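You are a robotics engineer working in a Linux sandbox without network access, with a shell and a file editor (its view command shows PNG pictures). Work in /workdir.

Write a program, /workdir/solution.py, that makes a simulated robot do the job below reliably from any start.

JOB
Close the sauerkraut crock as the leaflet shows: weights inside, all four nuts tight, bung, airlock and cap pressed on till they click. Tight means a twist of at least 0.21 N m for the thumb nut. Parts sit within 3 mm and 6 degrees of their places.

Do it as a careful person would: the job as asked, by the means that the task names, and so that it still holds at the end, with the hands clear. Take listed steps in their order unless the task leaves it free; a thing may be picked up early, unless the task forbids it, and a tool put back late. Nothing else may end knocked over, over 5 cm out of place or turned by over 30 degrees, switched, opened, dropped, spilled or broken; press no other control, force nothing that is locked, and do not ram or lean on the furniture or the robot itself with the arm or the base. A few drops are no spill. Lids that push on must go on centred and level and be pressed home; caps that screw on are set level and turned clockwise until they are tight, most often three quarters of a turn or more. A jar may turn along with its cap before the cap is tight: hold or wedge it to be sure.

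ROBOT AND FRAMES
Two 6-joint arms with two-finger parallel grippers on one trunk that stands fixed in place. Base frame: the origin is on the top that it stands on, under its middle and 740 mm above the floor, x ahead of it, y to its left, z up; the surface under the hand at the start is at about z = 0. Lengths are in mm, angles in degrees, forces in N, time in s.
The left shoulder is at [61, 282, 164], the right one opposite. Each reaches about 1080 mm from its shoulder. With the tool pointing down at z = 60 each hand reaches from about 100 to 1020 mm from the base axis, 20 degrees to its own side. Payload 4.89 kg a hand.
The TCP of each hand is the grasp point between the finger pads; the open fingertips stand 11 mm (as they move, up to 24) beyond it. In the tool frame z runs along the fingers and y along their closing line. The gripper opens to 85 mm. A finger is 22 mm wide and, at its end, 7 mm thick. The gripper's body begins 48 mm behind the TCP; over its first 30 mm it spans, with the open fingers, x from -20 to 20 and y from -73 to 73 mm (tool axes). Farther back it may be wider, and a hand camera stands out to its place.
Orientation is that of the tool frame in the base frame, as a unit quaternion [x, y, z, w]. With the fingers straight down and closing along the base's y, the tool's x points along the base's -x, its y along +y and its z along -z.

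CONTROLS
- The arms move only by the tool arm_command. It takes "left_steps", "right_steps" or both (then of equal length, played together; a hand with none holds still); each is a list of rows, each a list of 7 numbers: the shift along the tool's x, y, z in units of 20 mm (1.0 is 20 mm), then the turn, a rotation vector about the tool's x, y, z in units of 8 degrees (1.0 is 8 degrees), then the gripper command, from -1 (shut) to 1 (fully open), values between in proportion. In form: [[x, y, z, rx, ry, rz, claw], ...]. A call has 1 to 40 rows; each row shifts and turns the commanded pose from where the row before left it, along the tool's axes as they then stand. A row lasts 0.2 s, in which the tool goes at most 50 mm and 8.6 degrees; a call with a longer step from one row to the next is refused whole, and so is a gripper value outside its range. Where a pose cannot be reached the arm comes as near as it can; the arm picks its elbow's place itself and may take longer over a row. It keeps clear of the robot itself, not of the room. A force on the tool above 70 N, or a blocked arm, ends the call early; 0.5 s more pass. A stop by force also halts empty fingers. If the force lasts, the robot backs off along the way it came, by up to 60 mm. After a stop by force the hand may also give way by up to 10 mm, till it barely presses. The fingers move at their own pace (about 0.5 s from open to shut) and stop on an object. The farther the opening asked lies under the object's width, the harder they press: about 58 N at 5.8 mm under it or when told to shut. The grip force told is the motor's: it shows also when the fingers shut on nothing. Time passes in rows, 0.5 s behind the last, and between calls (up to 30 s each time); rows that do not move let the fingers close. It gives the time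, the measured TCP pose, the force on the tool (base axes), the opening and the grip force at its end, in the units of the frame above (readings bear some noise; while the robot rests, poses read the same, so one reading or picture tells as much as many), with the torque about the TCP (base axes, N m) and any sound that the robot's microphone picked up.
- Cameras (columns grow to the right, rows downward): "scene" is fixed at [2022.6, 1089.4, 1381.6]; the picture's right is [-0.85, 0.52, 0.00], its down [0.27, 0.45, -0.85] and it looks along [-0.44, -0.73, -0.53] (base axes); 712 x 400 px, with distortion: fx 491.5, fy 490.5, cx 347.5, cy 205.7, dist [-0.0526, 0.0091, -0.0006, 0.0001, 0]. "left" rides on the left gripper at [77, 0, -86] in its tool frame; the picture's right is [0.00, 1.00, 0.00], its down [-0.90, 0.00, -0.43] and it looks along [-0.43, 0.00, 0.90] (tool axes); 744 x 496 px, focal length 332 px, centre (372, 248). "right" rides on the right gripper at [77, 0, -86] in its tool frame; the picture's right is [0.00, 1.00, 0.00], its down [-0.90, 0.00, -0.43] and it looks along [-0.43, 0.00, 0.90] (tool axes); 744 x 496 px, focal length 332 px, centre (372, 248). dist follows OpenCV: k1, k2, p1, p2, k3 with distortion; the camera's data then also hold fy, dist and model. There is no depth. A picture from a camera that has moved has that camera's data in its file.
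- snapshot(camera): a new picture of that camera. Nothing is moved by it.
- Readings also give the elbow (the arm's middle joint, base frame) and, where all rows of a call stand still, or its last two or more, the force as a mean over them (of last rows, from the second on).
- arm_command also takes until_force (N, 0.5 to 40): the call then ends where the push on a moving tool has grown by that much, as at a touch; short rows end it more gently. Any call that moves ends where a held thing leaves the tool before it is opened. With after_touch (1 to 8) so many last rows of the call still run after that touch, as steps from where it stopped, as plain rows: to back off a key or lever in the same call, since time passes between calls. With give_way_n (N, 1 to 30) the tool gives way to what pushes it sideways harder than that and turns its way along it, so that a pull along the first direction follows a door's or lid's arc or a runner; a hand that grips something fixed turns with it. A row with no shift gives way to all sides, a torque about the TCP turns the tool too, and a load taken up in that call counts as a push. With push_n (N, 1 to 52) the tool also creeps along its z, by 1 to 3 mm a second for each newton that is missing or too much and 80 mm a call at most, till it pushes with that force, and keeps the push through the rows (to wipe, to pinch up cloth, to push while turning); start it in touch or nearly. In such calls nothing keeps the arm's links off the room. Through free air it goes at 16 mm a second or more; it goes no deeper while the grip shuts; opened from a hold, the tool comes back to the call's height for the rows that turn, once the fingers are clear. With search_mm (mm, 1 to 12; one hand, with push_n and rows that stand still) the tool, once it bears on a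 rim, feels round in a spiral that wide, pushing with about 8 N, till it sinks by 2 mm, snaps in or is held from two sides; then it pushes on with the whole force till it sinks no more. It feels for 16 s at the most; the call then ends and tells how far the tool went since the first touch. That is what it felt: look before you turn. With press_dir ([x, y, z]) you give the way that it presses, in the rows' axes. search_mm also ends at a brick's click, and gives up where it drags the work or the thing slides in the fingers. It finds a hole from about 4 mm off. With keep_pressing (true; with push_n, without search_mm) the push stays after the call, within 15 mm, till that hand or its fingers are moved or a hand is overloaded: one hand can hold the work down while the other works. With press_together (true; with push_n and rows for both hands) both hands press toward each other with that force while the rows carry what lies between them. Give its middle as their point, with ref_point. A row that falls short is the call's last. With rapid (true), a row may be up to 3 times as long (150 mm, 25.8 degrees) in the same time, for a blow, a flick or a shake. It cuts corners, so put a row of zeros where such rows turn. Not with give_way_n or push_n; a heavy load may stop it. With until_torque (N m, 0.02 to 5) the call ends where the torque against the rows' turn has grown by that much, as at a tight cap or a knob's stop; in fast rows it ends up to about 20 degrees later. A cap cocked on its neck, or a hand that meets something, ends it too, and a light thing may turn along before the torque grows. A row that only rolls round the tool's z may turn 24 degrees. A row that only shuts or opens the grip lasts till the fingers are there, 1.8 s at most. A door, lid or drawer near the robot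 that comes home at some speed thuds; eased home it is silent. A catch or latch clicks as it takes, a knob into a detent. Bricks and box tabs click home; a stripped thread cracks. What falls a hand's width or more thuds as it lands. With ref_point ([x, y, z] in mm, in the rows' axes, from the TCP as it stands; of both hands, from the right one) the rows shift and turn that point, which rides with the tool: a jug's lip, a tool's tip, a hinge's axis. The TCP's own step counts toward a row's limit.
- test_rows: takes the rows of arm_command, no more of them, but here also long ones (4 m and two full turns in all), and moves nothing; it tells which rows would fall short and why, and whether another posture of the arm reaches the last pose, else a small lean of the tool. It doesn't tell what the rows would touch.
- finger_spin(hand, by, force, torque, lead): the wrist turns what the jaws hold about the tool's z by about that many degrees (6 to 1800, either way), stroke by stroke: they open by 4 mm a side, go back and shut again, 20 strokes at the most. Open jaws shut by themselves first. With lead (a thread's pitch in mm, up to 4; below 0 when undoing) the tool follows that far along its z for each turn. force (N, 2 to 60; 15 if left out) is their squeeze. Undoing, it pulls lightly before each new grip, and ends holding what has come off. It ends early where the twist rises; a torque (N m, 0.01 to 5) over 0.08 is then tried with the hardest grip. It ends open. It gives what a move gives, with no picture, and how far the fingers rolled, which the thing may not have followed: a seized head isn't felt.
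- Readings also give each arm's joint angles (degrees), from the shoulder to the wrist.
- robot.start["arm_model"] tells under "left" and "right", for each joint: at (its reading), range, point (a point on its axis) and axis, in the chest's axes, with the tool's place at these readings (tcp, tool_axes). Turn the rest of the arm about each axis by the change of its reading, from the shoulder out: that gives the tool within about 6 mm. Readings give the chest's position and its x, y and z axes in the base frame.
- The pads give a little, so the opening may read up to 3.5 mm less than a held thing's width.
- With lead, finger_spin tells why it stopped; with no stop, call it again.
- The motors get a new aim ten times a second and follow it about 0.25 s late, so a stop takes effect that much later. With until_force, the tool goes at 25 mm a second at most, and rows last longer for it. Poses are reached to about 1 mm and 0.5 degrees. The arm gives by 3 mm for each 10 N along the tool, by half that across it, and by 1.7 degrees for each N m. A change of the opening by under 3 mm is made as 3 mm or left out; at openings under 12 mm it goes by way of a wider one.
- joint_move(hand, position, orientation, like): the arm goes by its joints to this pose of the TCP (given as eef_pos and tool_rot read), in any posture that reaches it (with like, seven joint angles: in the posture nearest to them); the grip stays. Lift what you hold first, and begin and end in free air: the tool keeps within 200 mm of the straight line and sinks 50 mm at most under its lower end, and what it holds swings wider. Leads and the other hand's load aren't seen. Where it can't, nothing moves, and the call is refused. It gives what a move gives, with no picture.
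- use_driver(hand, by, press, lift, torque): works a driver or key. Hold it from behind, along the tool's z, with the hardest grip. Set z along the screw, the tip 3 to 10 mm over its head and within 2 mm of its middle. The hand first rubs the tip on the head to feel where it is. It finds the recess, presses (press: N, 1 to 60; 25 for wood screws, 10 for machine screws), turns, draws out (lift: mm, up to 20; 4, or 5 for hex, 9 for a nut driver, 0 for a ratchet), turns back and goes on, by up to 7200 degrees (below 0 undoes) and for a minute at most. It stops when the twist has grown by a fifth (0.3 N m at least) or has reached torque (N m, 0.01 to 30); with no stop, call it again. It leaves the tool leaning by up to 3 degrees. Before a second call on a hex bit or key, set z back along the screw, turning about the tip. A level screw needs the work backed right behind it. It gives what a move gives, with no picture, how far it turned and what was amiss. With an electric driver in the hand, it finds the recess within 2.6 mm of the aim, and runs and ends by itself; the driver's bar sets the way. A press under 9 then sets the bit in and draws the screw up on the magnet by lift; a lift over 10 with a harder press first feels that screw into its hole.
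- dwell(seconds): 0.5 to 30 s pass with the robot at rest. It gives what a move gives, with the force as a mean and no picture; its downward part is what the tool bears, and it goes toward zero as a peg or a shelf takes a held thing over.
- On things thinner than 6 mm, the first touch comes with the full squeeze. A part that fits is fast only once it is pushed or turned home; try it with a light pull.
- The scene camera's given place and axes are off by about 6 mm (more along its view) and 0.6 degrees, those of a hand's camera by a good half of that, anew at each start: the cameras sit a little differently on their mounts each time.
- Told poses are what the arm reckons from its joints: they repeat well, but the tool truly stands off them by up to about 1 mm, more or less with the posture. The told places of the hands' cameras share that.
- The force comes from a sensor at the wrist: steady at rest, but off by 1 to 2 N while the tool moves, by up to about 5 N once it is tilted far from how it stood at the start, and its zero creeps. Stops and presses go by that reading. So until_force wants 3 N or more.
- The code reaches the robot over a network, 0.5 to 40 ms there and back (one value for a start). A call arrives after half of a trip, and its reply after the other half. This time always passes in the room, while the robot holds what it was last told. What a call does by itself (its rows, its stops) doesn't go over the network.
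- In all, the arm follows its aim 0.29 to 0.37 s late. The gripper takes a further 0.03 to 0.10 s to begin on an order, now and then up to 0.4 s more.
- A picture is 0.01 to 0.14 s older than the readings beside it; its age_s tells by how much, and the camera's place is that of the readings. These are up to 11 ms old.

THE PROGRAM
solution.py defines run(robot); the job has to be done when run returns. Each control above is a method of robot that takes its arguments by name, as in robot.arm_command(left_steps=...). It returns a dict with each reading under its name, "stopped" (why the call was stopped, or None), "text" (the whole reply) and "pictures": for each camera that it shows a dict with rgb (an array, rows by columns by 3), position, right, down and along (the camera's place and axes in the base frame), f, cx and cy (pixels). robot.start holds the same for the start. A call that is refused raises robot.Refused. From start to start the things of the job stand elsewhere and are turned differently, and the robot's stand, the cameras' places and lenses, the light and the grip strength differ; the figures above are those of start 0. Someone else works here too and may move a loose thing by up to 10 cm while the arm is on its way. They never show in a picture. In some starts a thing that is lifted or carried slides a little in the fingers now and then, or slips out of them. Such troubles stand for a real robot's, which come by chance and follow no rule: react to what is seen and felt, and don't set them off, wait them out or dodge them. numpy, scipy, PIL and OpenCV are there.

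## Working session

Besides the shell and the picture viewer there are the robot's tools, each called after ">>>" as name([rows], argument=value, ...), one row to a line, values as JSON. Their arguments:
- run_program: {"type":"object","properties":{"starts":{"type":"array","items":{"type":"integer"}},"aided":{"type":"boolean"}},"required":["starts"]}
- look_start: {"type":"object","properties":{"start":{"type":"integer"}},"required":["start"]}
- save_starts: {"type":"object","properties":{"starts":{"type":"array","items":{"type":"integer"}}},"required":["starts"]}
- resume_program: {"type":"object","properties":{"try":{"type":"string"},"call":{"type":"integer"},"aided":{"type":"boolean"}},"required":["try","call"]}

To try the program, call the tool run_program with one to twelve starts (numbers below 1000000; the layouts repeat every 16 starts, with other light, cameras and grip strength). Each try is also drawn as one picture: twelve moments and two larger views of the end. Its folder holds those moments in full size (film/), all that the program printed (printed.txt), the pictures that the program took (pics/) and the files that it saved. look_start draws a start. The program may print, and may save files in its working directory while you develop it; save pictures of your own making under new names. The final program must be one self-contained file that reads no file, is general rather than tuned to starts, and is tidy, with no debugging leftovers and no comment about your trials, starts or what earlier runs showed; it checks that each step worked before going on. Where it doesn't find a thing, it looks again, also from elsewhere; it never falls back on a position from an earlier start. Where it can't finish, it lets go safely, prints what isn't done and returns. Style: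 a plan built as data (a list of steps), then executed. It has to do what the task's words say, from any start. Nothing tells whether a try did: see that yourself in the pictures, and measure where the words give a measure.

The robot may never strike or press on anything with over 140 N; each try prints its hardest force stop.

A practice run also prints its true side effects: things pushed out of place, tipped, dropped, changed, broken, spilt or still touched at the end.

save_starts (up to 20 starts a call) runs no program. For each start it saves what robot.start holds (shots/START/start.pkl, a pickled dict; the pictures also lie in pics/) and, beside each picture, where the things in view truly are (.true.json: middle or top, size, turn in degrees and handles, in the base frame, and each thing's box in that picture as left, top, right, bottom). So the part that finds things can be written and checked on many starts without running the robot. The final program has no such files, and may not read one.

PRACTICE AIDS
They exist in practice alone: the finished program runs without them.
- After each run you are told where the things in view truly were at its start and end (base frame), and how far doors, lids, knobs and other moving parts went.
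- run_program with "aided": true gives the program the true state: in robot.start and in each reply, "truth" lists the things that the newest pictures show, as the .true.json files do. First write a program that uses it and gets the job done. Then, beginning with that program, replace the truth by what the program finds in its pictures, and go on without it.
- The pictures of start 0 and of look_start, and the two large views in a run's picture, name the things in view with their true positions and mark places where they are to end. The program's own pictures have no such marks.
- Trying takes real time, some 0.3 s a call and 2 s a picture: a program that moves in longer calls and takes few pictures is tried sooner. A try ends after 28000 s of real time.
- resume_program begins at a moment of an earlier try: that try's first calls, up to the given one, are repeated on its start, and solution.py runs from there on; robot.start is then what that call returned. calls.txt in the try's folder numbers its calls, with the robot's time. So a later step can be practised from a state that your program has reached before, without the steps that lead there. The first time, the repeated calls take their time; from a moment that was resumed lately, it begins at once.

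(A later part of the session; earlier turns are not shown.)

```bash
cd /workdir; cat src/10_geometry.py src/20_shapes.py src/30_parts.py
```

```text
import contextlib
import functools
import itertools
import operator
import re
from dataclasses import dataclass

import cv2
import numpy as np
from scipy import fft, ndimage
from scipy.spatial import cKDTree, distance
from scipy.spatial.transform import Rotation

# ---------------------------------------------------------------- geometry

X, Y, Z = np.eye(3)
first_of, score_of = operator.itemgetter(0), operator.attrgetter("score")


def unit(v):
    return v / np.maximum(np.linalg.norm(v, axis=-1, keepdims=True), 1e-12)


def turn(axis, degrees=1.0):
    """Rotation matrix of the rotation vector axis * degrees."""
    return Rotation.from_rotvec(np.radians(degrees) * np.asarray(axis, float)).as_matrix()


def rotvec(matrix):
    return np.degrees(Rotation.from_matrix(matrix).as_rotvec())


def angle(a, b):
    return float(np.degrees(np.arctan2(np.linalg.norm(np.cross(a, b)), np.dot(a, b))))


def swing(a, b):
    """The smallest rotation that takes direction a to direction b."""
    axis = np.cross(a, b)
    if np.linalg.norm(axis) < 1e-9:
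        axis = np.cross(a, X if abs(a[0]) < 0.9 else Y)
    return turn(unit(axis), angle(a, b))


def wrap(degrees, period=360.0):
    return (degrees + period / 2) % period - period / 2


def heading(degrees):
    return turn(Z, degrees)[:, 0]


class Pose:
    """A rigid frame: position p in mm and axes R (as columns)."""

    def __init__(self, p=(0, 0, 0), R=np.eye(3)):
        self.p, self.R = np.array(p, float), np.array(R, float)

    def __matmul__(self, other):
        return Pose(self.p + self.R @ other.p, self.R @ other.R)

    def __call__(self, points):
        return np.asarray(points, float) @ self.R.T + self.p

    def inv(self):
        return Pose(-self.R.T @ self.p, self.R.T)

    def shifted(self, by):
        return Pose(self.p + by, self.R)

    def nudged(self, twist):
        """Shifted by twist[:3] (mm) and turned about its own origin by twist[3:] (degrees)."""
        return Pose(self.p + twist[:3], turn(twist[3:]) @ self.R)

    def twist_to(self, other):
        return np.r_[other.p - self.p, rotvec(other.R @ self.R.T)]

    @property
    def axis(self):
        return self.R[:, 2]

    @property
    def yaw(self):
        return float(np.degrees(np.arctan2(self.R[1, 0], self.R[0, 0])))

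    @property
    def tilt(self):
        return angle(self.axis, Z)


def alike(a, b, within):
    """Whether two poses differ by less than so many mm and degrees."""
    return np.abs(a.twist_to(b)).max() < within


def upright(x, y, z, yaw=0.0):
    return Pose((x, y, z), turn(Z, yaw))


# ---------------------------------------------------------------- shapes

def circle(radius, at=(0, 0), lobes=0, depth=0.0):
    a = np.linspace(0, 2 * np.pi, int(np.clip(5 * radius, 24, 144)), endpoint=False)
    r = radius - depth * (1 - np.cos(lobes * a)) / 2
    return np.c_[r * np.cos(a), r * np.sin(a)] + at[:2]


def polygon(corners, step=1.5):
    corners = np.asarray(corners, float)
    sides = []
    for a, b in zip(corners, np.roll(corners, -1, 0)):
        n = max(1, round(np.linalg.norm(b - a) / step))
        sides.append(a + (np.arange(n)[:, None] + 0.5) / n * (b - a))
    return np.vstack(sides)


def box(x0, x1, y0, y1, yaw=0.0, step=1.5):
    return polygon([(x0, y0), (x1, y0), (x1, y1), (x0, y1)], step) @ turn(Z, yaw)[:2, :2].T


def half_disc(radius, gap):
    a = np.linspace(np.arcsin(gap / radius), np.pi - np.arcsin(gap / radius), 100)
    return polygon(np.c_[radius * np.cos(a), radius * np.sin(a)])


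def stack(outline, heights):
    return np.vstack([np.c_[outline, np.full(len(outline), z)] for z in heights])


class Shape:
    """A solid made of upright prisms (outline, foot, top), less holes bored from above."""

    CELL = 0.5

    def __init__(self, prisms, holes=()):
        reach = max(np.abs(outline).max() for outline, _, _ in prisms) + 2
        self.half = int(reach / self.CELL)
        self.foot = np.full((2 * self.half + 1,) * 2, np.inf, np.float32)
        self.top = -self.foot
        for outline, z0, z1 in prisms:
            cells = self._cells(outline)
            self.foot[cells] = np.minimum(self.foot[cells], z0)
            self.top[cells] = np.maximum(self.top[cells], z1)
        for outline, z0, _ in holes:
            self.top[self._cells(outline)] = z0
        self.core = cv2.dilate(self.foot, np.ones((3, 3))) + 0.2, cv2.erode(self.top, np.ones((3, 3))) - 0.2
        self.walls = [self._wall(*p) for p in prisms] + [self._wall(o[::-1], a, b) for o, a, b in holes]
        self.rims = np.concatenate([self._rim(wall, end) for wall in self.walls for end in (0, 1)], axis=1)
        self.pieces = [stack(outline, heights) for outline, *heights in prisms]
        self.bounds = np.array([np.vstack(self.pieces).min(0), np.vstack(self.pieces).max(0)])
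        tops = np.concatenate([self._rim(wall, 1) for wall in self.walls], axis=1)
        self.crown = tops[:, ~self.hides(tops[0], 1e4 * Z)]
        cells = 6 * np.argwhere((self.top > self.foot)[::6, ::6])
        self.skin = np.vstack([np.c_[(cells - self.half) * self.CELL, self.top[tuple(cells.T)]]]
                              + [stack(o, np.linspace(z0, z1, 2 + int((z1 - z0) / 3))) for o, z0, z1 in (*prisms, *holes)])
        self.middle = self.skin.mean(0)

    def _cells(self, outline):
        mask = np.zeros(self.foot.shape, np.uint8)
        cv2.fillPoly(mask, [np.int32((outline[:, ::-1] / self.CELL + self.half) * 16)], 1, shift=4)
        return mask > 0

    @staticmethod
    def _wall(outline, z0, z1):
        along = unit(np.roll(outline, -1, 0) - np.roll(outline, 1, 0))
        flat = np.zeros(len(outline))
        return np.c_[outline, flat], np.c_[along, flat], np.c_[along[:, 1], -along[:, 0], flat], z0, z1

    def _rim(self, wall, end):
        points, along, out, *heights = wall
        points = points + heights[end] * Z
        within = points + (0.2 - 0.4 * end) * Z
        free = self.inside(within - 0.8 * out) & ~self.inside(within + 0.8 * out)
        return np.array([points[free], along[free]])

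    def inside(self, points, well=False):
        foot, top = self.core if well else (self.foot, self.top)
        cell = np.clip(np.rint(points[..., :2] / self.CELL) + self.half, 0, 2 * self.half).astype(int)
        cell, z = (cell[..., 0], cell[..., 1]), points[..., 2]
        return (z > foot[cell]) & (z < top[cell])

    def hides(self, points, eye):
        """Whether the solid stands between each point and the eye, both in its own frame."""
        ray = unit(eye - points) + 1e-9
        cuts = (self.bounds[:, None] - points) / ray
        near = np.maximum(cuts.min(0).max(1), 1.0)
        far = np.minimum(cuts.max(0).min(1), np.linalg.norm(eye - points, axis=1))
        hit = near < far
        steps = near[hit, None] + (far - near)[hit, None] * np.linspace(0, 1, 40) ** 1.5
        hit[hit] = self.inside(points[hit, None] + steps[..., None] * ray[hit, None], well=True).any(1)
        return hit

    def contour(self, eye):
        """Points and directions of the edges that show from the eye, in the solid's own frame."""
        points, along = [self.rims[0]], [self.rims[1]]
        for outline, _, out, z0, z1 in self.walls:
            facing = ((eye - outline) * out).sum(1) > 0
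            ends = np.flatnonzero(facing != np.roll(facing, 1))
            heights = np.arange(z0 + 1, z1 - 0.5, 1.2)[:, None, None]
            side, outward = outline[ends] + heights * Z, 0.8 * out[ends]
            points.append(side[~self.inside(side + outward) & self.inside(side - outward)])
            along.append(np.tile(Z, (len(points[-1]), 1)))
        points, along = np.vstack(points), np.vstack(along)
        shown = ~self.hides(points, eye) & (np.abs((unit(eye - points) * along).sum(1)) < 0.97)
        return points[shown], along[shown]


class Lines:
    """Straight edges that always show, given by their ends."""

    def __init__(self, ends, step):
        ends = np.array(ends, float)
        counts = [2 + int(np.linalg.norm(b - a) / step) for a, b in ends]
        self.points = np.vstack([np.linspace(a, b, n) for (a, b), n in zip(ends, counts)])
        self.along = np.repeat(unit(ends[:, 1] - ends[:, 0]), counts, axis=0)

    def contour(self, eye):
        return self.points, self.along


class Board(Lines):
    """A sloping sheet, given by the (x, z) of its foot and of its top."""

    def __init__(self, foot, top, half_width):
        corners = [(x, side * half_width, z) for (x, z), side in zip((foot, foot, top, top), (-1, 1, 1, -1))]
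        super().__init__(list(zip(corners, np.roll(corners, -1, 0))), 4.0)
        self.crown = np.array([self.points, unit(self.along * [1, 1, 0])])
        self.crown[0, :, 2] = np.where(self.points[:, 2] > (foot[1] + top[1]) / 2, top[1], foot[1])
        self.skin = np.linspace(np.linspace(*corners[:2], 70), np.linspace(*corners[:1:-1], 70), 50).reshape(-1, 3)
        self.pieces, self.middle = [np.array(corners, float)], self.points.mean(0)

    def hides(self, points, eye):
        return np.zeros(len(points), bool)


# ---------------------------------------------------------------- the things on the table

TABLE = np.array([(90.0, -640.0), (760.0, 680.0)])
TRAY_FLOOR, SLATS = 4.0, 8.0
LABEL_HEIGHTS = (48, 66)
STUD_YAWS = (45, 225, 135, 315)
STUDS = [84.0 * heading(yaw) for yaw in STUD_YAWS]


@dataclass(frozen=True)
class Grip:
    """Where the pads take a part: they close across width, and reach down to one of the lows, best first."""
    width: float
    lows: tuple
    leans: tuple = (0, 15, 30, 45, 60, 90)
    offset: float = 0.0
    spins: int = 12
    squeeze: float = 0.0

    @property
    def opening(self):
        return self.width + 10


@dataclass(frozen=True)
class Kind:
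    """A kind of thing. It looks the same after a turn by period; rests are the tilts at which it can lie."""
    shape: object
    count: int = 1
    period: float = 0.0
    colour: str = ""
    rests: tuple = (0,)
    grip: Grip = None


KINDS = {
    "crock": Kind(Shape([(circle(65.5), 0, 120.5), (circle(72), 120.5, 130.3), (circle(58), 130.3, 134.3)]
                        + [(box(60, 91.3, -7.7, 7.7, yaw), 101, 111.5) for yaw in STUD_YAWS]
                        + [(circle(3, at), 111.5, 160) for at in STUDS], [(circle(56), 88, 134.3)]), period=90),
    "leaflet": Kind(Board((96, 5), (-56, 266), 210), period=360),
    "tray": Kind(Shape([(box(-164.5, 164.5, -159.5, 159.5, step=4), 0, 12)],
                       [(box(-160, 160, -155, 155, step=4), TRAY_FLOOR, 12)]), count=2, period=180),
    "stand": Kind(Shape([(circle(11), 0, 22)], [(circle(6), 0, 22)])),
    "weight": Kind(Shape([(half_disc(52.8, 2.2), 0, 17), (box(-19.7, 19.7, 16.3, 29.7), 17, 35)]),
                   count=2, period=360, grip=Grip(14, (21,), (0, 15), offset=23, spins=1)),
    "gasket": Kind(Shape([(circle(71), 0, 7)], [(circle(60.7), 0, 7)]), grip=Grip(11, (1.5, 4.8), (0, 15), offset=66, spins=24)),
    "lid": Kind(Shape([(circle(73.2), 0, 12), (circle(20.8), 12, 30)] + [(circle(12, at), 0, 12) for at in STUDS]
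                      + [(box(70, 80, -10.5, 10.5, yaw), 0, 12) for yaw in STUD_YAWS],
                      [(circle(12.1), 0, 30)] + [(circle(4, at), 0, 12) for at in STUDS]),
                period=90, grip=Grip(42, (15,), (0, 15, 30))),
    "cap": Kind(Shape([(circle(20.4), 0, 11.5)]), colour="red", rests=(0, 90), grip=Grip(41, (2.5,), (0, 15, 30, 45))),
    "float": Kind(Shape([(circle(11), 0, 31)]), colour="blue", rests=(0, 90), grip=Grip(22, (23,))),
    "nut": Kind(Shape([(circle(8.1), 0, 8.4), (circle(14.7, lobes=6, depth=2.8), 8.4, 20)]), count=4, period=60,
                colour="dark", rests=(0, 43, 90, 180), grip=Grip(30, (8,))),
    "cup": Kind(Shape([(circle(4.5), 0, 21), (circle(13), 21, 24.5), (circle(17), 24.5, 74.5)], [(circle(15.2), 26, 74.5)]),
                colour="pale", rests=(90, 0), grip=Grip(34, (42, 30, 18))),
    "bung": Kind(Shape([(circle(11), 0, 13), (circle(16), 13, 23)], [(circle(5.2), 0, 23)]),
                 colour="pale", rests=(0, 68, 180), grip=Grip(32, (14,), squeeze=28)),
}


@dataclass(eq=False)
class Thing:
    """A thing where it was last seen, with how well the pictures bore that out."""
    kind: str
    pose: Pose
    score: float = 1.0

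    @property
    def shape(self):
        return KINDS[self.kind].shape

    @property
    def body(self):
        return self.shape, self.pose

    @property
    def middle(self):
        return self.pose(self.shape.middle)


def gap(a, b):
    """The distance between the middles of two things, seen from above."""
    return np.linalg.norm((a.middle - b.middle)[:2])


def floor_under(point, things):
    """The height of the table or tray under a point."""
    trays = [thing for thing in things if thing.kind == "tray"]
    return TRAY_FLOOR * any(tray.shape.inside(tray.pose.inv()(np.r_[point[:2], 1.0])) for tray in trays)


def lying(shape, tilt, azimuth, at, floor):
    """The pose of a shape that rests on the floor with its middle over a point."""
    R = turn(Z, azimuth) @ turn(Y, tilt)
    lowest = (np.vstack(shape.pieces) @ R[2]).min()
    return Pose(np.r_[at[:2] - (R @ shape.middle)[:2], floor - lowest], R)


# ---------------------------------------------------------------- the gripper

FULL_OPENING, PAD_HALF = 85.0, 11.0
PAD_EDGES = Lines([[(x0, side * y0, z0), (x1, side * y1, z1)] for side in (1, -1) for x0, y0, z0, x1, y1, z1 in (
    (11, 43.74, -24, 11, 43.74, 4), (11, 48.94, -24, 11, 48.94, 4), (11, 44.5, 6.8, 11, 48, 6.8),
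    (11, 44.5, -27, 11, 48, -27), (-10.4, 42.2, -24, -10.4, 42.2, 4), (-5, 42.2, 9.7, 5, 42.2, 9.7))], 0.6)
SIDEWAYS = Pose(R=np.array([Y, Z, X]).T)


def finger_reach(width):
    """How far the fingertips stand beyond the TCP at this opening."""
    return np.sqrt(57.0 ** 2 - (width / 2 - 5.5) ** 2) - 32.6


@functools.cache
def gripper_shape(width):
    """What of the gripper can hide things from its camera; its frame in the tool's is SIDEWAYS."""
    half, tip = width / 2, finger_reach(width)
    prisms = [(polygon([(-42, -110), (42, -110), (42, -80), (20, -46), (-20, -46), (-42, -80)]), -21, 21)]
    link = [(half - 2, tip - 36), (half + 28, tip - 36), (76, -76), (4, -76)]
    for side in (1, -1):
        prisms += [(box(half - 0.5, half + 8.5, tip - 38, tip + 1) * [side, 1], -12, 12),
                   (box(half + 7, half + 16, tip - 40, tip - 6) * [side, 1], -8, 8),
                   (polygon(link) * [side, 1], -20, 20)]
    return Shape(prisms)


@functools.cache
def gripper_balls(width):
    """Balls (x, y, z, radius) in the tool frame that cover the gripper, from its fingertips back."""
    half, tip = width / 2, finger_reach(width)
    balls = [(x, side * (half + y), tip - 2, 2) for x in (-9, 0, 9) for y in (2, 5.5) for side in (1, -1)]
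    for side in (1, -1):
        balls += [(x, side * (half + 4), tip - z, 4.5) for x in (-7, 0, 7) for z in (8, 15, 22, 30)]
        balls += [(0, side * (half + 9), tip - z, 8) for z in (14, 22, 30)]
        for x in (-7, 7):
            balls += list(np.linspace((x, side * (half + 10), tip - 43, 13), (x, side * 12, -78, 13), 4))
            balls += list(np.linspace((x, side * (half + 22), tip - 49, 11), (x, side * 62, -74, 11), 5))
        balls += [(0, side * 22, -86, 23)]
    balls += [(0, 0, -68, 25), (0, 0, -118, 47), (0, 0, -140, 46), (0, 0, -165, 46), (0, 0, -190, 46)]
    balls += [(-43, 0, -93, 24), (-43, 0, -112, 24), (81, 0, -99, 29), (55, 0, -113, 17)]
    return np.array(balls, float)


def load_balls(part, hold):
    """Points of a held part in the tool's frame, as balls without a radius."""
    points = hold.inv()(part.shape.skin[::len(part.shape.skin) // 90])
    return np.c_[points, np.zeros(len(points))]


def placed(balls, pose):
    return np.c_[pose(balls[:, :3]), balls[:, 3]]
```

```bash
cd /workdir; cat src/40_fit.py src/45_find.py; cat dev/build.py dev/tail.py dev/data.py dev/t_plan.py
```

```text
# ---------------------------------------------------------------- pictures and edge fitting

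def background(image):
    """What an image with values from 0 to 1 looks like without its small things."""
    return cv2.resize(cv2.medianBlur(np.uint8(250 * image[::4, ::4]), 45) / np.float32(250), image.shape[::-1])


class View:
    """One picture of a hand camera. mount is the correction of that camera's told place."""

    def __init__(self, picture, mount, tool, width):
        self.rgb = np.ascontiguousarray(picture["rgb"])
        self.tone = cv2.GaussianBlur(np.sqrt(self.rgb / np.float32(255)), (0, 0), 0.7)
        axes = np.array([picture["right"], picture["down"], picture["along"]]).T
        self.told = Pose(picture["position"], Rotation.from_matrix(axes).as_matrix())
        self.f, self.centre = picture["f"], np.array([picture["cx"], picture["cy"]]) - 0.5
        self.mount, self.tool, self.width, self.load = mount, tool, width, []

    @property
    def camera(self):
        return self.told @ self.mount

    @property
    def hand(self):
        """The bodies of the gripper and of its load."""
        return [(gripper_shape(round(self.width)), self.tool @ SIDEWAYS), *self.load]

    def project(self, points):
        local = self.camera.inv()(points)
        return self.f * local[..., :2] / np.maximum(local[..., 2:], 1.0) + self.centre

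    def cast(self, pixel, height):
        """Where the ray through a pixel meets the level plane at this height."""
        camera = self.camera
        ray = camera.R @ np.r_[(np.asarray(pixel) - self.centre) / self.f, 1.0]
        return camera.p + ray * (height - camera.p[2]) / ray[2]

    def shows(self, points, blockers=()):
        size = np.array(self.rgb.shape[1::-1])
        pixels = self.project(points)
        shown = ((pixels > 3) & (pixels < size - 4)).all(1)
        for shape, pose in blockers:
            back = pose.inv()
            shown &= ~shape.hides(back(points), back(self.camera.p))
        return shown

    def cover(self, bodies):
        """The pixels that these bodies cover."""
        mask = np.zeros(self.rgb.shape[:2], np.uint8)
        for shape, pose in bodies:
            for piece in shape.pieces:
                cv2.fillConvexPoly(mask, cv2.convexHull(np.int32(self.project(pose(piece)).clip(-2e4, 2e4))), 1)
        return mask

    def colours(self):
        """For each colour of the small parts, how much each pixel looks like it."""
        red, green, blue = np.moveaxis(self.tone, 2, 0)
        light = (red + green + blue) / 3 + 0.01
        warm, cold = (red - green) / light, (blue - green) / light
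        grey = np.exp(-((warm - 0.015) / 0.09) ** 2 - ((cold + 0.005) / 0.09) ** 2)
        grey = np.clip(1 - (1 - grey) / (1.02 - background(grey)), 0, 1)
        light = light / (background(light) + 0.01)
        return {"red": np.clip((warm + cold - 0.15) / 0.2, 0, 1), "blue": np.clip((cold - warm - 0.1) / 0.2, 0, 1),
                "dark": grey * np.clip((1.0 - light) / 0.12, 0, 1), "pale": grey * np.clip((light - 0.85) / 0.15, 0, 1)}

    def sample(self, image, pixels):
        pixels = np.float32(pixels)
        return cv2.remap(image, pixels[..., 0], pixels[..., 1], cv2.INTER_LINEAR, borderMode=cv2.BORDER_REPLICATE)

    def edges(self, shape, pose, reach, blockers=()):
        """Seeks the picture's edge across each contour point of the shape, up to reach pixels (more when near).

        Gives the points, the change of their miss per mm of shift, the miss in pixels and the edge's strength.
        """
        points, along = shape.contour(pose.inv()(self.camera.p))
        points, along = pose(points), along @ pose.R.T
        shown = self.shows(points, blockers)
        points, along = points[shown], along[shown]
        if not len(points):
            return points, points, np.zeros(0), np.zeros(0)
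        reach = 2 + round((reach - 2) * max(1.0, self.f / np.linalg.norm(points.mean(0) - self.camera.p)))
        pixels = self.project(points)
        along = unit(self.project(points + 0.1 * along) - pixels)
        across = np.c_[-along[:, 1], along[:, 0]]
        offsets = np.arange(-reach - 1.5, reach + 1.6, 0.5)
        line = pixels[:, None] + offsets[:, None] * across[:, None]
        profile = sum(self.sample(self.tone, line + k * along[:, None]) for k in (-1, 0, 1)) / 3
        step = np.linalg.norm(profile[:, 4:] - profile[:, :-4], axis=2)
        before, here, after, offsets = step[:, :-2], step[:, 1:-1], step[:, 2:], offsets[3:-3]
        peaks = here * ((here >= before) & (here > after))
        best = np.arange(len(points)), (np.sqrt(peaks) * np.exp(-(offsets / reach) ** 2)).argmax(1)
        bend = np.minimum(before[best] - 2 * here[best] + after[best], -1e-6)
        miss = offsets[best[1]] + np.clip(0.25 * (before[best] - after[best]) / bend, -0.25, 0.25)
        slope = np.stack([((self.project(points + 0.1 * e) - pixels) * across).sum(1) for e in (X, Y, Z)], 1) * 10
        return points, slope, miss, np.clip(peaks[best] / 0.12, 0, 1)


def twist_rows(points, slope, about):
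    """The change of the misses per mm of shift and per degree of turn about a point."""
    return np.c_[slope, np.radians(np.cross(points - about, slope))]


def robust_step(rows, miss, strength, scale, spread, strayed):
    """Least-squares step that discounts stray edges and keeps within spread of the first guess."""
    step = np.zeros(rows.shape[1])
    for _ in range(4):
        weight = strength / (1 + ((miss - rows @ step) / scale) ** 2) ** 2
        normal = rows.T @ (rows * weight[:, None]) + np.diag(1 / spread ** 2)
        step = np.linalg.solve(normal, rows.T @ (miss * weight) - strayed / spread ** 2)
    return step


def fit(shape, guess, views, spread, reaches, blockers=(), frame=Pose()):
    """Moves a shape onto the edges in the views; gives its pose and the share of its contour that they bear out.

    spread tells how far it may shift and turn along the frame's axes.
    """
    spread, start = np.maximum(spread, 1e-3) / 3, frame.inv() @ guess
    local = start
    for reach in reaches:
        pose = frame @ local
        found = [view.edges(shape, pose, reach, [*view.hand, *blockers]) for view in views]
        points, slope, miss, strength = (np.concatenate(column) for column in zip(*found))
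        if len(points) < 12:
            return pose, 0.0
        rows = twist_rows(frame.inv()(points), slope @ frame.R, local.p)
        step = robust_step(rows, miss, strength, max(reach / 2, 0.8), spread, start.twist_to(local))
        local = local.nudged(step)
    return frame @ local, float(np.mean(strength * np.exp(-(miss - rows @ step) ** 2 / 1.5)))


def calibrate(views, crock):
    """Finds how a camera truly sits, from its own open fingers and the crock seen from several sides."""
    mount = views[0].mount
    spread = np.array([8, 8, 12, 0.6, 0.6, 0.6, 10, 10, 1e-3, 1e-3, 1e-3, 10])
    for reach in (5, 4, 3, 3, 2, 2, 2):
        rows, misses, strengths = [], [], []
        for view in views:
            view.mount = mount
            for shape, pose, blockers in ((PAD_EDGES, view.tool, []), (KINDS["crock"].shape, crock, view.hand)):
                points, slope, miss, strength = view.edges(shape, pose, reach, blockers)
                by_camera = -twist_rows(view.told.inv()(points), slope @ view.told.R, mount.p)
                rows.append(np.c_[by_camera, twist_rows(points, slope, crock.p) * (pose is crock)])
                misses.append(miss)
                strengths.append(strength)
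        step = robust_step(np.vstack(rows), np.concatenate(misses), np.concatenate(strengths),
                           max(reach / 2, 0.8), spread, np.r_[Pose().twist_to(mount), np.zeros(6)])
        mount, crock = mount.nudged(step[:6]), crock.nudged(step[6:])
    return mount, crock


def mount_from_fingers(view):
    """A first correction of a camera's place, from its open fingers alone."""
    view.mount, best = Pose(), (-1.0, None)
    for shift in itertools.product((-4, 0, 4), (-4, 0, 4), (-7, 0, 7)):
        view.mount = Pose(shift)
        for reach in (10, 7, 5, 3, 2, 2):
            _, slope, miss, strength = view.edges(PAD_EDGES, view.tool, reach)
            rows = -slope @ view.told.R
            step = robust_step(rows, miss, strength, max(reach / 2, 1.0), np.full(3, 10.0), view.mount.p)
            view.mount = view.mount.shifted(step)
        best = max(best, (np.sum(strength * np.exp(-miss ** 2 / 3)), view.mount), key=lambda pair: pair[0])
    view.mount = best[1]
    return view.mount


# ---------------------------------------------------------------- finding things

FLAT = np.array([10, 10, 0, 0, 0, 10.0])
LOOSE = np.array([10, 10, 4, 12, 12, 30.0])
REACHES = (8, 6, 4, 3, 2, 2)
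SURE, CLEAR = 0.3, 0.45


class Overhead:
    """Views laid onto level planes and merged, as if an area were seen from straight above."""

    CELL = 2.0

    def __init__(self, views, area, blockers):
        self.views, self.corner = views, area[0]
        self.grid = area[0] + self.CELL * np.moveaxis(np.indices(np.int32((area[1] - area[0]) / self.CELL)), 0, 2)
        self.masks = [np.float32(1 - cv2.dilate(view.cover([*view.hand, *blockers]), np.ones((5, 5)))) for view in views]

    def merge(self, height, measure):
        """The mean over the views of measure(view, lay), where lay puts an image onto the plane at this height."""
        total, weights = 0.0, 2e-7
        for view, mask in zip(self.views, self.masks):
            camera = view.camera
            x, y, z = np.r_[self.corner, height] - camera.p
            lens = np.array([[view.f, 0, view.centre[0]], [0, view.f, view.centre[1]], [0, 0, 1]])
            warp = lens @ camera.R.T @ np.array([[0, self.CELL, x], [self.CELL, 0, y], [0, 0, z]])
            lay = functools.partial(cv2.warpPerspective, M=warp, dsize=self.grid.shape[1::-1],
                                    flags=cv2.INTER_LINEAR | cv2.WARP_INVERSE_MAP)
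            away = self.grid - camera.p[:2]
            ahead = away @ camera.axis[:2] + z * camera.axis[2] > 0
            weight = cv2.erode(lay(mask), np.ones((3, 3))) * ahead / ((away ** 2).sum(2) + z * z)
            total, weights = total + weight * measure(view, lay), weights + weight
        return total / weights

    def edges(self, height):
        """The edges on a plane, as complex numbers with their strength and twice their direction."""
        def measure(view, lay):
            tone = lay(view.tone)
            field = ((cv2.Sobel(tone, -1, 0, 1) + 1j * cv2.Sobel(tone, -1, 1, 0)) ** 2).sum(2)
            return field / (np.abs(field) + 0.06)
        return self.merge(height, measure)

    def peaks(self, response, count, share, apart=14):
        """The cells of the count highest peaks, and of those that come close to them."""
        cells = np.argwhere((response == ndimage.maximum_filter(response, int(apart / self.CELL) * 2 + 1)) & (response > 0.1))
        cells = sorted(map(tuple, cells), key=lambda cell: -response[cell])[:count + 4]
        return [cell for cell in cells if response[cell] > share * response[cells[:count][-1]]]

    def by_outline(self, kind, floor):
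        """Upright poses at which the edges match the kind's outline from above."""
        points, along = kind.shape.crown
        levels = 4 * np.round(points[:, 2] / 4)
        size = [fft.next_fast_len(n + int(np.abs(points[:, :2]).max() / self.CELL)) for n in self.grid.shape[:2]]
        spectra = {level: fft.fft2(np.complex64(self.edges(floor + points[levels == level, 2].mean())), size)
                   for level in set(levels) if np.mean(levels == level) > 0.08}
        yaws = np.arange(0, kind.period or 1, np.degrees(5 / np.linalg.norm(points[:, :2], axis=1).max()))
        responses = []
        for yaw in yaws:
            R, total = turn(Z, yaw)[:2], 0
            cells, normals = np.int32(np.rint(points @ R.T / self.CELL)) % size, (along @ R.T @ [1j, -1]) ** 2
            for level, spectrum in spectra.items():
                stamp = np.zeros(size, np.complex64)
                np.add.at(stamp, tuple(cells[levels == level].T), normals[levels == level])
                total = total + spectrum * fft.fft2(stamp).conj()
            responses.append(cv2.GaussianBlur(fft.ifft2(total).real[:self.grid.shape[0], :self.grid.shape[1]], (0, 0), 0.7))
        responses = np.array(responses) / len(points)
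        return [upright(*self.grid[cell], floor, yaws[responses[(..., *cell)].argmax()])
                for cell in self.peaks(responses.max(0), kind.count, 0.75)]

    def by_colour(self, kind, height):
        """Points at which a blot of the kind's colour stands out."""
        blots = self.merge(height, lambda view, lay: lay(view.colours[kind.colour]))
        radius = np.ptp(kind.shape.bounds, axis=0).max() / 2 / self.CELL
        response = ndimage.gaussian_filter(blots, 0.5 * radius) - ndimage.gaussian_filter(blots, 2 * radius)
        return [self.grid[cell] for cell in self.peaks(response, kind.count, 0.25)]


def best_views(views, point, blockers, count=4):
    """The nearest views that show a point."""
    showing = [view for view in views if view.shows(point[None], [*view.hand, *blockers])[0]]
    return sorted(showing, key=lambda view: np.linalg.norm(view.camera.p - point))[:count]


def colour_share(kind, pose, views, blockers):
    """How much of what shows of a part at this pose has the part's colour."""
    points = pose(kind.shape.middle + 0.8 * (kind.shape.skin[::12] - kind.shape.middle))
    shares = [view.sample(view.colours[kind.colour], view.project(points)[None])[0][view.shows(points, [*view.hand, *blockers])]
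              for view in views]
    return float(np.sum(np.concatenate(shares)) / max(sum(map(len, shares)), len(points) / 2))


def refit(name, guess, views, spread, blockers, reaches=REACHES, frame=Pose()):
    """The thing as the views show it near a guess; its score counts both edges and colour."""
    kind = KINDS[name]
    pose, score = fit(kind.shape, guess, views, spread, reaches, blockers, frame)
    if kind.colour and score:
        score *= min(1.0, colour_share(kind, pose, views, blockers) / 0.4)
    return Thing(name, pose, score)


def settle(name, guesses, views, blockers, spread=FLAT):
    """The best of several resting poses, fitted; it leaves its resting tilt and height only where that shows clearly."""
    rough = sorted((refit(name, guess, views, spread, blockers, (7, 5, 3)) for guess in guesses), key=score_of)
    flat = max((refit(name, thing.pose, views, spread, blockers) for thing in rough[-3:]), key=score_of)
    free = refit(name, flat.pose, views, LOOSE, blockers) if KINDS[name].grip else flat
    return free if free.score > flat.score + 0.1 and not alike(free.pose, flat.pose, 4) else flat


def square(middle, half):
    return middle[:2] + [[-half], [half]]


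def solids(things):
    """The bodies of those things that can hide others."""
    return [thing.body for thing in things if thing.kind not in ("tray", "gasket")]
< truncated lines 283-292 >
..., tilt, 0, Z, level)(kind.shape.middle)[2] for tilt in kind.rests}
        for _, tilts in itertools.groupby(kind.rests, lambda tilt: round((heights[tilt] - heights[0]) / 25)):
            tilts = list(tilts)
            for spot in overhead.by_colour(kind, heights[tilts[0]]):
                ground = floor_under(spot, known) if floor is None else floor
                found.append([lying(kind.shape, tilt, azimuth, spot, ground) for tilt in tilts
                              for azimuth in (range(0, 360, 30) if tilt % 180 else range(0, kind.period or 1, 20))])
    else:
        for guess in overhead.by_outline(kind, level):
            ground = floor_under(guess.p, known) if floor is None and level else level
            found.append([guess.shifted((ground - level + lift) * Z) for lift in ((0, SLATS) if name == "gasket" else (0,))])
    found = [(guesses, best_views(views, guesses[0](kind.shape.middle), blockers * bool(kind.colour))) for guesses in found]
    return [settle(name, guesses, near, blockers) for guesses, near in found if near]


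def label_side(crock, views):
    """The crock's pose, turned so that its label is on its -y side; the letters show as upright edges."""
    def lettering(pose):
        wall = pose([[66 * heading(yaw) + z * Z for yaw in range(-115, -64)] for z in range(*LABEL_HEIGHTS, 2)])
        view = max(views, key=lambda view: unit(view.camera.p - pose.p) @ pose.R @ -Y)
        return np.median(np.abs(np.diff(view.sample(view.tone, view.project(wall)).mean(2), axis=1)).mean(1))
    return max((crock @ upright(0, 0, 0, yaw) for yaw in range(0, 360, 90)), key=lettering)


def choose(candidates, known):
    """The best candidates that are neither too many of their kind nor in another thing's place."""
    chosen = list(known)
    for thing in sorted(candidates, key=score_of, reverse=True):
        rivals = [other for other in chosen if other.kind == thing.kind or KINDS[other.kind].colour and KINDS[thing.kind].colour]
        if (thing.score > SURE and sum(other.kind == thing.kind for other in rivals) < KINDS[thing.kind].count
                and all(gap(thing, other) > 20 for other in rivals)):
            chosen.append(thing)
    return chosen[len(known):]


"""build.py [final] | [stop=N] [resume=runs/xxx:step]"""
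import sys,glob,pickle
code=''.join(open(f).read() for f in sorted(glob.glob('/workdir/src/*.py')))
A=dict(a.split('=') if '=' in a else (a,1) for a in sys.argv[1:])
if 'final' in A: code=''.join(l for l in code.splitlines(True) if not l.lstrip().startswith('note('))
else:
    res=None
    if 'resume' in A:
        d,st=A['resume'].split(':'); res=(f'/workdir/runs/{d}/state.pkl',int(st)); print('resume at call',pickle.load(open(res[0],'rb'))[int(st)][0])
    code+=f"\nRESUME={res!r}\nSTOP={A.get('stop')}\n"+open('/workdir/dev/tail.py').read()
    if 'extra' in A: code+=open(A['extra']).read()
compile(code,'solution.py','exec'); open('/workdir/solution.py','w').write(code); print(len(code.split('\n')),'lines')


# ---- dev tail
import pickle, time, traceback, os
np.set_printoptions(suppress=True,precision=1,linewidth=200)
PLACES=[*WEIGHTS,GASKET,LID,*NUTS,BUNG,CUP,FLOAT,CAP]
class Spy:
    def __init__(s,robot,n=0):
        s.r,s.start,s.Refused,s.n,s.f,s.truth,s.t=robot,robot.start,robot.Refused,n,open('trace.txt','w'),{},0
        s.views=[]; s.note(robot.start)
    def note(s,r):
        for t in r.get('truth') or []:
            L=s.truth.setdefault(t['name'],[]); key=(tuple(t['centre']),t.get('tilt'))
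            if not any(np.abs(np.array(c)-t['centre']).max()<1.5 and abs((ti or 0)-(t.get('tilt') or 0))<2 for c,ti in L):
                L.append(key); s.f.write(f"      T {t['name']} {t['centre']} yaw {t.get('yaw')} tilt {t.get('tilt')} z {t.get('foot_top_z')}\n")
    def __getattr__(s,name):
        def call(**kw):
            r=getattr(s.r,name)(**kw); s.n+=1; s.t=r.get('time',s.t)
            side='left' if 'left_steps' in kw or 'left' in (kw.get('hand'),kw.get('camera')) else 'right'
            opts={k:(len(v) if k.endswith('steps') else v) for k,v in kw.items() if k not in('hand','press_dir')}
            extra=[l for l in r['text'].split('\n') if l.strip() and not l.startswith(('left','right','chest','time','truth'))]
            if name=='snapshot': s.f.write(f"{s.n} snap {side}\n")
            else: s.f.write(f"{s.n} t={s.t} {name[:6]} {opts} p={r[side+'_eef_pos']} w={r[side+'_width']} g={r[side+'_gripper_force']} F={r[side+'_ft_force']} {' | '.join(extra)[:170]}\n")
            s.note(r); s.f.flush()
            return r
        return call
def pk(p): return (p.p,p.R)
def dump(job):
    return dict(arms=[dict(mount=pk(a.mount),camera=pk(a.camera),parked=a.parked,opening=a.opening) for a in job.arms],
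        start={k:job.arms[0].robot.start0[k] for k in ('arm_model','chest position','chest axes')},
        active=job.arms.index(job.active) if job.active else None,surveys=job.surveys,calibrated=job.calibrated,
        crock=job.crock and pk(job.crock.pose),others=[(t.kind,pk(t.pose),t.score) for t in job.others],
        fitted=[(PLACES.index(p),pk(t.pose)) for p,t in job.fitted.items()])
def restore(spy,d):
    st=dict(spy.start); st.update(d['start']); st['pictures']={s:spy.snapshot(camera=s)['pictures'][s] for s in ('left','right')}
    spy.start=spy.start0=st; job=Job(spy)
    for a,e in zip(job.arms,d['arms']): a.mount,a.camera,a.parked,a.opening=Pose(*e['mount']),Pose(*e['camera']),e['parked'],e['opening']
    job.active=None if d['active'] is None else job.arms[d['active']]; job.surveys,job.calibrated=d['surveys'],d['calibrated']
    job.crock=Thing('crock',Pose(*d['crock'])); job.others=[Thing(k,Pose(*p),sc) for k,p,sc in d['others']]
    job.fitted={PLACES[i]:Thing(PLACES[i].kind,Pose(*p)) for i,p in d['fitted']}
    return job
_look=Arm.look
def look(arm):
    v=_look(arm); arm.robot.views.append((arm.robot.n,arm.side,pk(v.told),pk(v.mount),pk(v.tool),v.width,arm.held and (arm.held.kind,pk(arm.hold)))); return v
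Arm.look=look
_print=print
def run(robot):
    global print,note
    first=0; T0=time.time()
    if RESUME:
        S=pickle.load(open(RESUME[0],'rb')); first=RESUME[1]; n,d=S[first]
        spy=Spy(robot,n); job=restore(spy,d)
    else:
        spy=Spy(robot); spy.start0=spy.start; job=Job(spy)
    def print(*a):
        if any(k in str(a[0]) for k in ('setback','Trace','OK','FAILED')): _print(f'[{spy.n}]',str(a[0])[-500:],*a[1:])
        spy.f.write('>> '+' '.join(map(str,a))+'\n')
    def note(a): spy.f.write('>> '+a+'\n')
    S={}; ok=True
    try:
        for i,step in list(enumerate(PLAN))[first:STOP]:
            S[i]=(spy.n,dump(job)); pickle.dump(S,open('state.pkl','wb'))
            spy.f.write(f'==== step {i} at call {spy.n}\n')
            ok=carry_out(job,*step)
            if i==0:
                spy.f.write(str([Pose().twist_to(a.mount) for a in job.arms])+'\n')
                for t in job.stack+job.others: spy.f.write(f'   S {t.kind} {t.pose(t.shape.bounds.mean(0)) if t.kind!="leaflet" else t.pose.p} yaw {t.pose.yaw:.0f} tilt {t.pose.tilt:.0f} {t.score:.2f}\n')
            if not ok: break
        S[i+1]=(spy.n,dump(job)); pickle.dump(S,open('state.pkl','wb'))
        job.recover()
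    except Exception:
        print(traceback.format_exc()); ok=False
    pickle.dump(spy.views,open('views.pkl','wb'))
    print('OK' if ok else 'FAILED',f'sim {spy.t:.0f} real {time.time()-T0:.0f} calls {spy.n}')
import sys; sys.path.insert(0,'/workdir/dev')
from viz import *
exec(load_src(int(os.environ.get('UPTO',99))))
def note(a): pass
np.set_printoptions(suppress=True,precision=1,linewidth=190)
def views_of(LOG):
    out=[]
    for tag,side,rgb,p,R,mp,mR,tp,tR,w in LOG:
        v=View(dict(rgb=rgb,position=p,right=R[:,0],down=R[:,1],along=R[:,2],f=332.,cx=372,cy=248),Pose(mp,mR),Pose(tp,tR),w); v.tag=tag; v.side=side; out.append(v)
    return out
def survey(s):
    LOG,T=pickle.load(open(glob.glob(f'/workdir/runs/01[56]_start{16+s}/log.pkl')[0],'rb'))
    return views_of(LOG),T
def mont(ims,cols,out='/tmp/m1.png'):
    h=max(i.shape[0] for i in ims); w=max(i.shape[1] for i in ims); rows=(len(ims)+cols-1)//cols
    M=np.zeros((rows*h,cols*w,3),np.uint8)
    for k,i in enumerate(ims): M[k//cols*h:k//cols*h+i.shape[0],k%cols*w:k%cols*w+i.shape[1]]=i if i.ndim==3 else i[...,None]
    s=min(1,2000/M.shape[1],1400/M.shape[0])
    if s<1: M=cv2.resize(M,None,fx=s,fy=s,interpolation=cv2.INTER_AREA)
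    cv2.imwrite(out,M[...,::-1])
def calibrated(s):
    f=f'/tmp/cache/cal{s}.pkl'
    V,T=survey(s)
    if not os.path.exists(f):
        c=[t for t in T if 'kraut' in t['name']][0]; M={}
        for side in ('left','right'):
            C=[v for v in V if v.side==side and v.tag=='cal']; m=mount_from_fingers(C[0])
            for v in C: v.mount=m
            m2,ck=calibrate(C,upright(*c['centre'][:2],0,c['yaw'])); M[side]=(m2.p,m2.R,m.p)
            print(s,side,m.p,Pose().twist_to(m2),ck.p-c['centre'],round(ck.yaw-c['yaw'],1))
        pickle.dump(M,open(f,'wb'))
    M=pickle.load(open(f,'rb'))
    for v in V: v.mount=Pose(*M[v.side][:2]); v.rough=Pose(M[v.side][2])
    return V,T
def crop(v,p,mm=45,size=200):
    c=v.project(np.array(p,float)); r=mm*v.f/np.linalg.norm(v.camera.p-p); k=size/2/r
    return cv2.warpAffine(v.rgb,np.array([[k,0,size/2-k*c[0]],[0,k,size/2-k*c[1]]]),(size,size),flags=cv2.INTER_CUBIC)
def overlay(v,things,col=(0,255,0),im=None):
    im=v.rgb.copy() if im is None else im
    for t in things:
        pts,_=t.shape.contour(t.pose.inv()(v.camera.p)); P=t.pose(pts); P=P[v.shows(P)]
        for u in v.project(P): im[int(round(u[1])),int(round(u[0]))]=col
    return im
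NAME={'kraut crock':'crock','crock leaflet':'leaflet','lid tray':'tray','airlock tray':'tray','stoneware weight':'weight','crock gasket':'gasket','crock lid':'lid','airlock cap':'cap','airlock float':'float','thumb nut':'nut','airlock cup':'cup','rubber bung':'bung'}
def run_views(run):
    out={}
    VV=pickle.load(open(f'/workdir/runs/{run}/views.pkl','rb'))
    FF=sorted(glob.glob(f'/workdir/runs/{run}/pics/*_left.png')+glob.glob(f'/workdir/runs/{run}/pics/*_right.png'),key=lambda f:int(os.path.basename(f).split('_')[0]))[-len(VV):]
    for (n,side,told,mount,tool,w,held),f in zip(VV,FF):
        assert side in f
        def mk(f=f,told=told,mount=mount,tool=tool,w=w,held=held,side=side):
            R=told[1]; v=View(dict(rgb=cv2.imread(f)[...,::-1],position=told[0],right=R[:,0],down=R[:,1],along=R[:,2],f=332.,cx=372,cy=248),Pose(*mount),Pose(*tool),w)
            v.side=side; v.held=held and Thing(held[0],v.tool@Pose(*held[1]).inv()); return v
        mk.held=held and held[0]; out[n]=mk
    return out
def big(v,things,p,mm=30,size=480,cols=((0,255,0),(255,0,0))):
    c=v.project(np.array(p,float)); r=mm*v.f/np.linalg.norm(v.camera.p-p); k=size/2/r
    im=np.ascontiguousarray(crop(v,p,mm,size))
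    for t,col in zip(things,cols):
        pts,_=t.shape.contour(t.pose.inv()(v.camera.p)); P=t.pose(pts)
        for u in (v.project(P)-c)*k+size/2: cv2.circle(im,(int(round(u[0])),int(round(u[1]))),1,col,-1)
    return im
def job_of(run,step):
    n,d=pickle.load(open(f'/workdir/runs/{run}/state.pkl','rb'))[step]
    class F: start=pickle.load(open('/workdir/shots/0/start.pkl','rb'))
    F.start.update(d['start']); job=Job(F); PL=[*WEIGHTS,GASKET,LID,*NUTS,BUNG,CUP,FLOAT,CAP]
    for a,e in zip(job.arms,d['arms']):
        a.mount,a.camera,a.opening=Pose(*e['mount']),Pose(*e['camera']),e['opening']
        a.pose=a.measured=pointing((290,310*a.sign,650)); a.q=a.chain.posture(a.pose); a.parked=a.bulk
    job.crock=Thing('crock',Pose(*d['crock'])); job.others=[Thing(k,Pose(*p),sc) for k,p,sc in d['others']]
    job.fitted={PL[i]:Thing(PL[i].kind,Pose(*p)) for i,p in d['fitted']}; job.calibrated=True
    return job
import os
exec(open('/workdir/dev/data.py').read())
import time
class Fake:
    """kinematic stand-in for the robot"""
    def __init__(s,n): s.start=pickle.load(open(f'/workdir/shots/{n}/start.pkl','rb'))
def things_of(s):
    f=f'/tmp/cache/things{s}.pkl'
    if not os.path.exists(f):
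        V,T=calibrated(s); known=[]
        for names in (['leaflet'],['crock'],*STOCK):
            W=[v for v in V if (v.tag=='leaflet')==(names==['leaflet']) and (v.tag!='near' or 'cup' in names)]
            known+=choose([c for name in names for c in find(name,W,known)],known)
        pickle.dump([(t.kind,t.pose.p,t.pose.R,t.score) for t in known],open(f,'wb'))
    return [Thing(k,Pose(p,R),sc) for k,p,R,sc in pickle.load(open(f,'rb'))]
WORST=[0]
def follow(arm,poses):
    for p in poses:
        q=arm.chain.solve(p,arm.q)
        assert arm.chain.allows(q,-2),(q,p.p)
        arm.q=q
        WORST[0]=min(WORST[0],LEAF.gaps(arm.chain.balls(q))[:11].min())
    arm.pose=arm.measured=poses[-1]
Arm.follow=follow
Arm.look=lambda arm:None
for s in map(int,sys.argv[1:]):
    job=Job(Fake(s)); TH=things_of(s); t0=time.time()
    LEAF=Room(job.arms[0],job.arms[1],[t for t in TH if t.kind=='leaflet'],0); LEAF.other=np.array([[0,0,1e4,1.]])
    for a in job.arms:
        for p in (pointing((420,220*a.sign,400),0,45),pointing((500,290*a.sign,410),0,12)): job.travel(a,p)
        job.park(a)
    job.crock=[t for t in TH if t.kind=='crock'][0]; job.others=[t for t in TH if t.kind!='crock']
    out=[]
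    for arm in job.arms:
        for side,slant,dist in ((170, 42, 320), (110, 30, 270), (45, 42, 320)): job.gaze(arm,job.crock.pose(90*Z),arm.sign*side,slant,dist)
    out.append(f'walk L{WORST[0]:.0f}'); 
    def approach(arm,pose): arm.width=85; job.travel(arm,pose); arm.glide(pose)
    job.approach=approach; job.recognise=lambda *a:None
    def take(g):
        a,part=g.arm,g.part; a.glide(g.hover); a.glide(g.pose); a.held,a.hold=part,part.pose.inv()@g.pose; a.width=KINDS[part.kind].grip.width; job.others.remove(part); a.glide(g.hover)
        txt.append(f'{a.side[0]}'+(f' t{angle(g.pose.axis,-Z):.0f}' if angle(g.pose.axis,-Z)>7 else '')+(f' z{a.hold.p[2]:.0f}' if part.kind=='cup' else '')); return a
    job.take=take
    Arm.feel=lambda arm,goal,force,shift=5: arm.glide(goal.shifted(4*Z*(shift==3)))
    Arm.grip=lambda arm,w:None
    for place in [*WEIGHTS,GASKET,LID,*NUTS,BUNG,CUP,FLOAT,CAP]:
        WORST[0]=0; txt=[]
        try:
            a=job.fetch(place)
            c2,pose=best_seat(job.room(a),place.kind,a.hold,job.seats(place))
            hover=pose.shifted((job.top+14-(pose@a.hold.inv()).p[2])*Z)
            job.travel(a,hover.shifted(40*Z-35*hover.R[:,0])); a.glide(hover); a.glide(pose); a.held=None; a.glide(pose.shifted(70*Z))
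        except Setback as e:
            txt.append(f'!!{e}')
            for a in job.arms: a.held=None
        job.fitted[place]=Thing(place.kind,job.crock.pose@place.seat)
        out.append(f'{place.kind[:3]} {">".join(txt)}'+(f'/{angle(pose.axis,-Z):.0f}' if angle(pose.axis,-Z)>7 else '')+(f' L{WORST[0]:.0f}' if WORST[0]<0 else ''))
    WORST[0]=0
    print(s,'|'.join(out),f'{time.time()-t0:.0f}s',flush=True)
```

```bash
cd /workdir; sed -n 108,135p src/45_find.py; cat dev/tr.sh; grep -n "====\|setback" runs/019_start5/trace.txt | tail -30
```

```text
def square(middle, half):
    return middle[:2] + [[-half], [half]]


def solids(things):
    """The bodies of those things that can hide others."""
    return [thing.body for thing in things if thing.kind not in ("tray", "gasket")]


def find(name, views, known, area=TABLE, floor=None, upon=()):
    """The things of a kind that the views show in an area, beside the known things or upon those others."""
    kind, blockers = KINDS[name], solids([*known, *upon])
    overhead = Overhead(views, area, solids(known))
    level = floor if floor is not None else TRAY_FLOOR * (name not in ("crock", "leaflet", "tray"))
    found = []
    if kind.colour:
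        heights = {tilt: lying(kind.shape, tilt, 0, Z, level)(kind.shape.middle)[2] for tilt in kind.rests}
        for _, tilts in itertools.groupby(kind.rests, lambda tilt: round((heights[tilt] - heights[0]) / 25)):
            tilts = list(tilts)
            for spot in overhead.by_colour(kind, heights[tilts[0]]):
                ground = floor_under(spot, known) if floor is None else floor
                found.append([lying(kind.shape, tilt, azimuth, spot, ground) for tilt in tilts
                              for azimuth in (range(0, 360, 30) if tilt % 180 else range(0, kind.period or 1, 20))])
    else:
        for guess in overhead.by_outline(kind, level):
            ground = floor_under(guess.p, known) if floor is None and level else level
            found.append([guess.shifted((ground - level + lift) * Z) for lift in ((0, SLATS) if name == "gasket" else (0,))])
#!/bin/bash
# tr.sh run from to
awk -v a=$2 -v b=$3 '{ if ($1 ~ /^[0-9]+$/) n=$1; if (n>=a && n<=b && $2!="snap") print }' /workdir/runs/$1/trace.txt | sed "s/arm_co //; s/_steps'//; s/'//g; s/stopped in row/STOP/; s/the force on the tool changed by as much as was asked.*/touch/; s/; the commanded pose.*//; s/until_force/uf/; s/ F=\[/ [/; s/, /,/g" | sed "s/stops so far[^|]*//" | cut -c1-170
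17:==== step 0 at call 0
66:==== step 1 at call 23
109:==== step 2 at call 48
151:==== step 3 at call 73
195:==== step 4 at call 98
237:==== step 5 at call 123
297:==== step 6 at call 160
364:==== step 7 at call 198
432:==== step 8 at call 237
492:==== step 9 at call 276
623:==== step 10 at call 381
688:==== step 11 at call 424
700:>>   setback: the fingers met something on their way to the cup
741:>>   setback: the cup is not where it was
769:>>   setback: the cup cannot be taken as it lies
856:==== step 12 at call 556
901:>>   setback: the float cannot be taken as it lies
929:>>   setback: the float cannot be taken as it lies
955:>>   setback: no float is to be seen
981:>>   setback: no float is to be seen
1007:>>   setback: no float is to be seen
```

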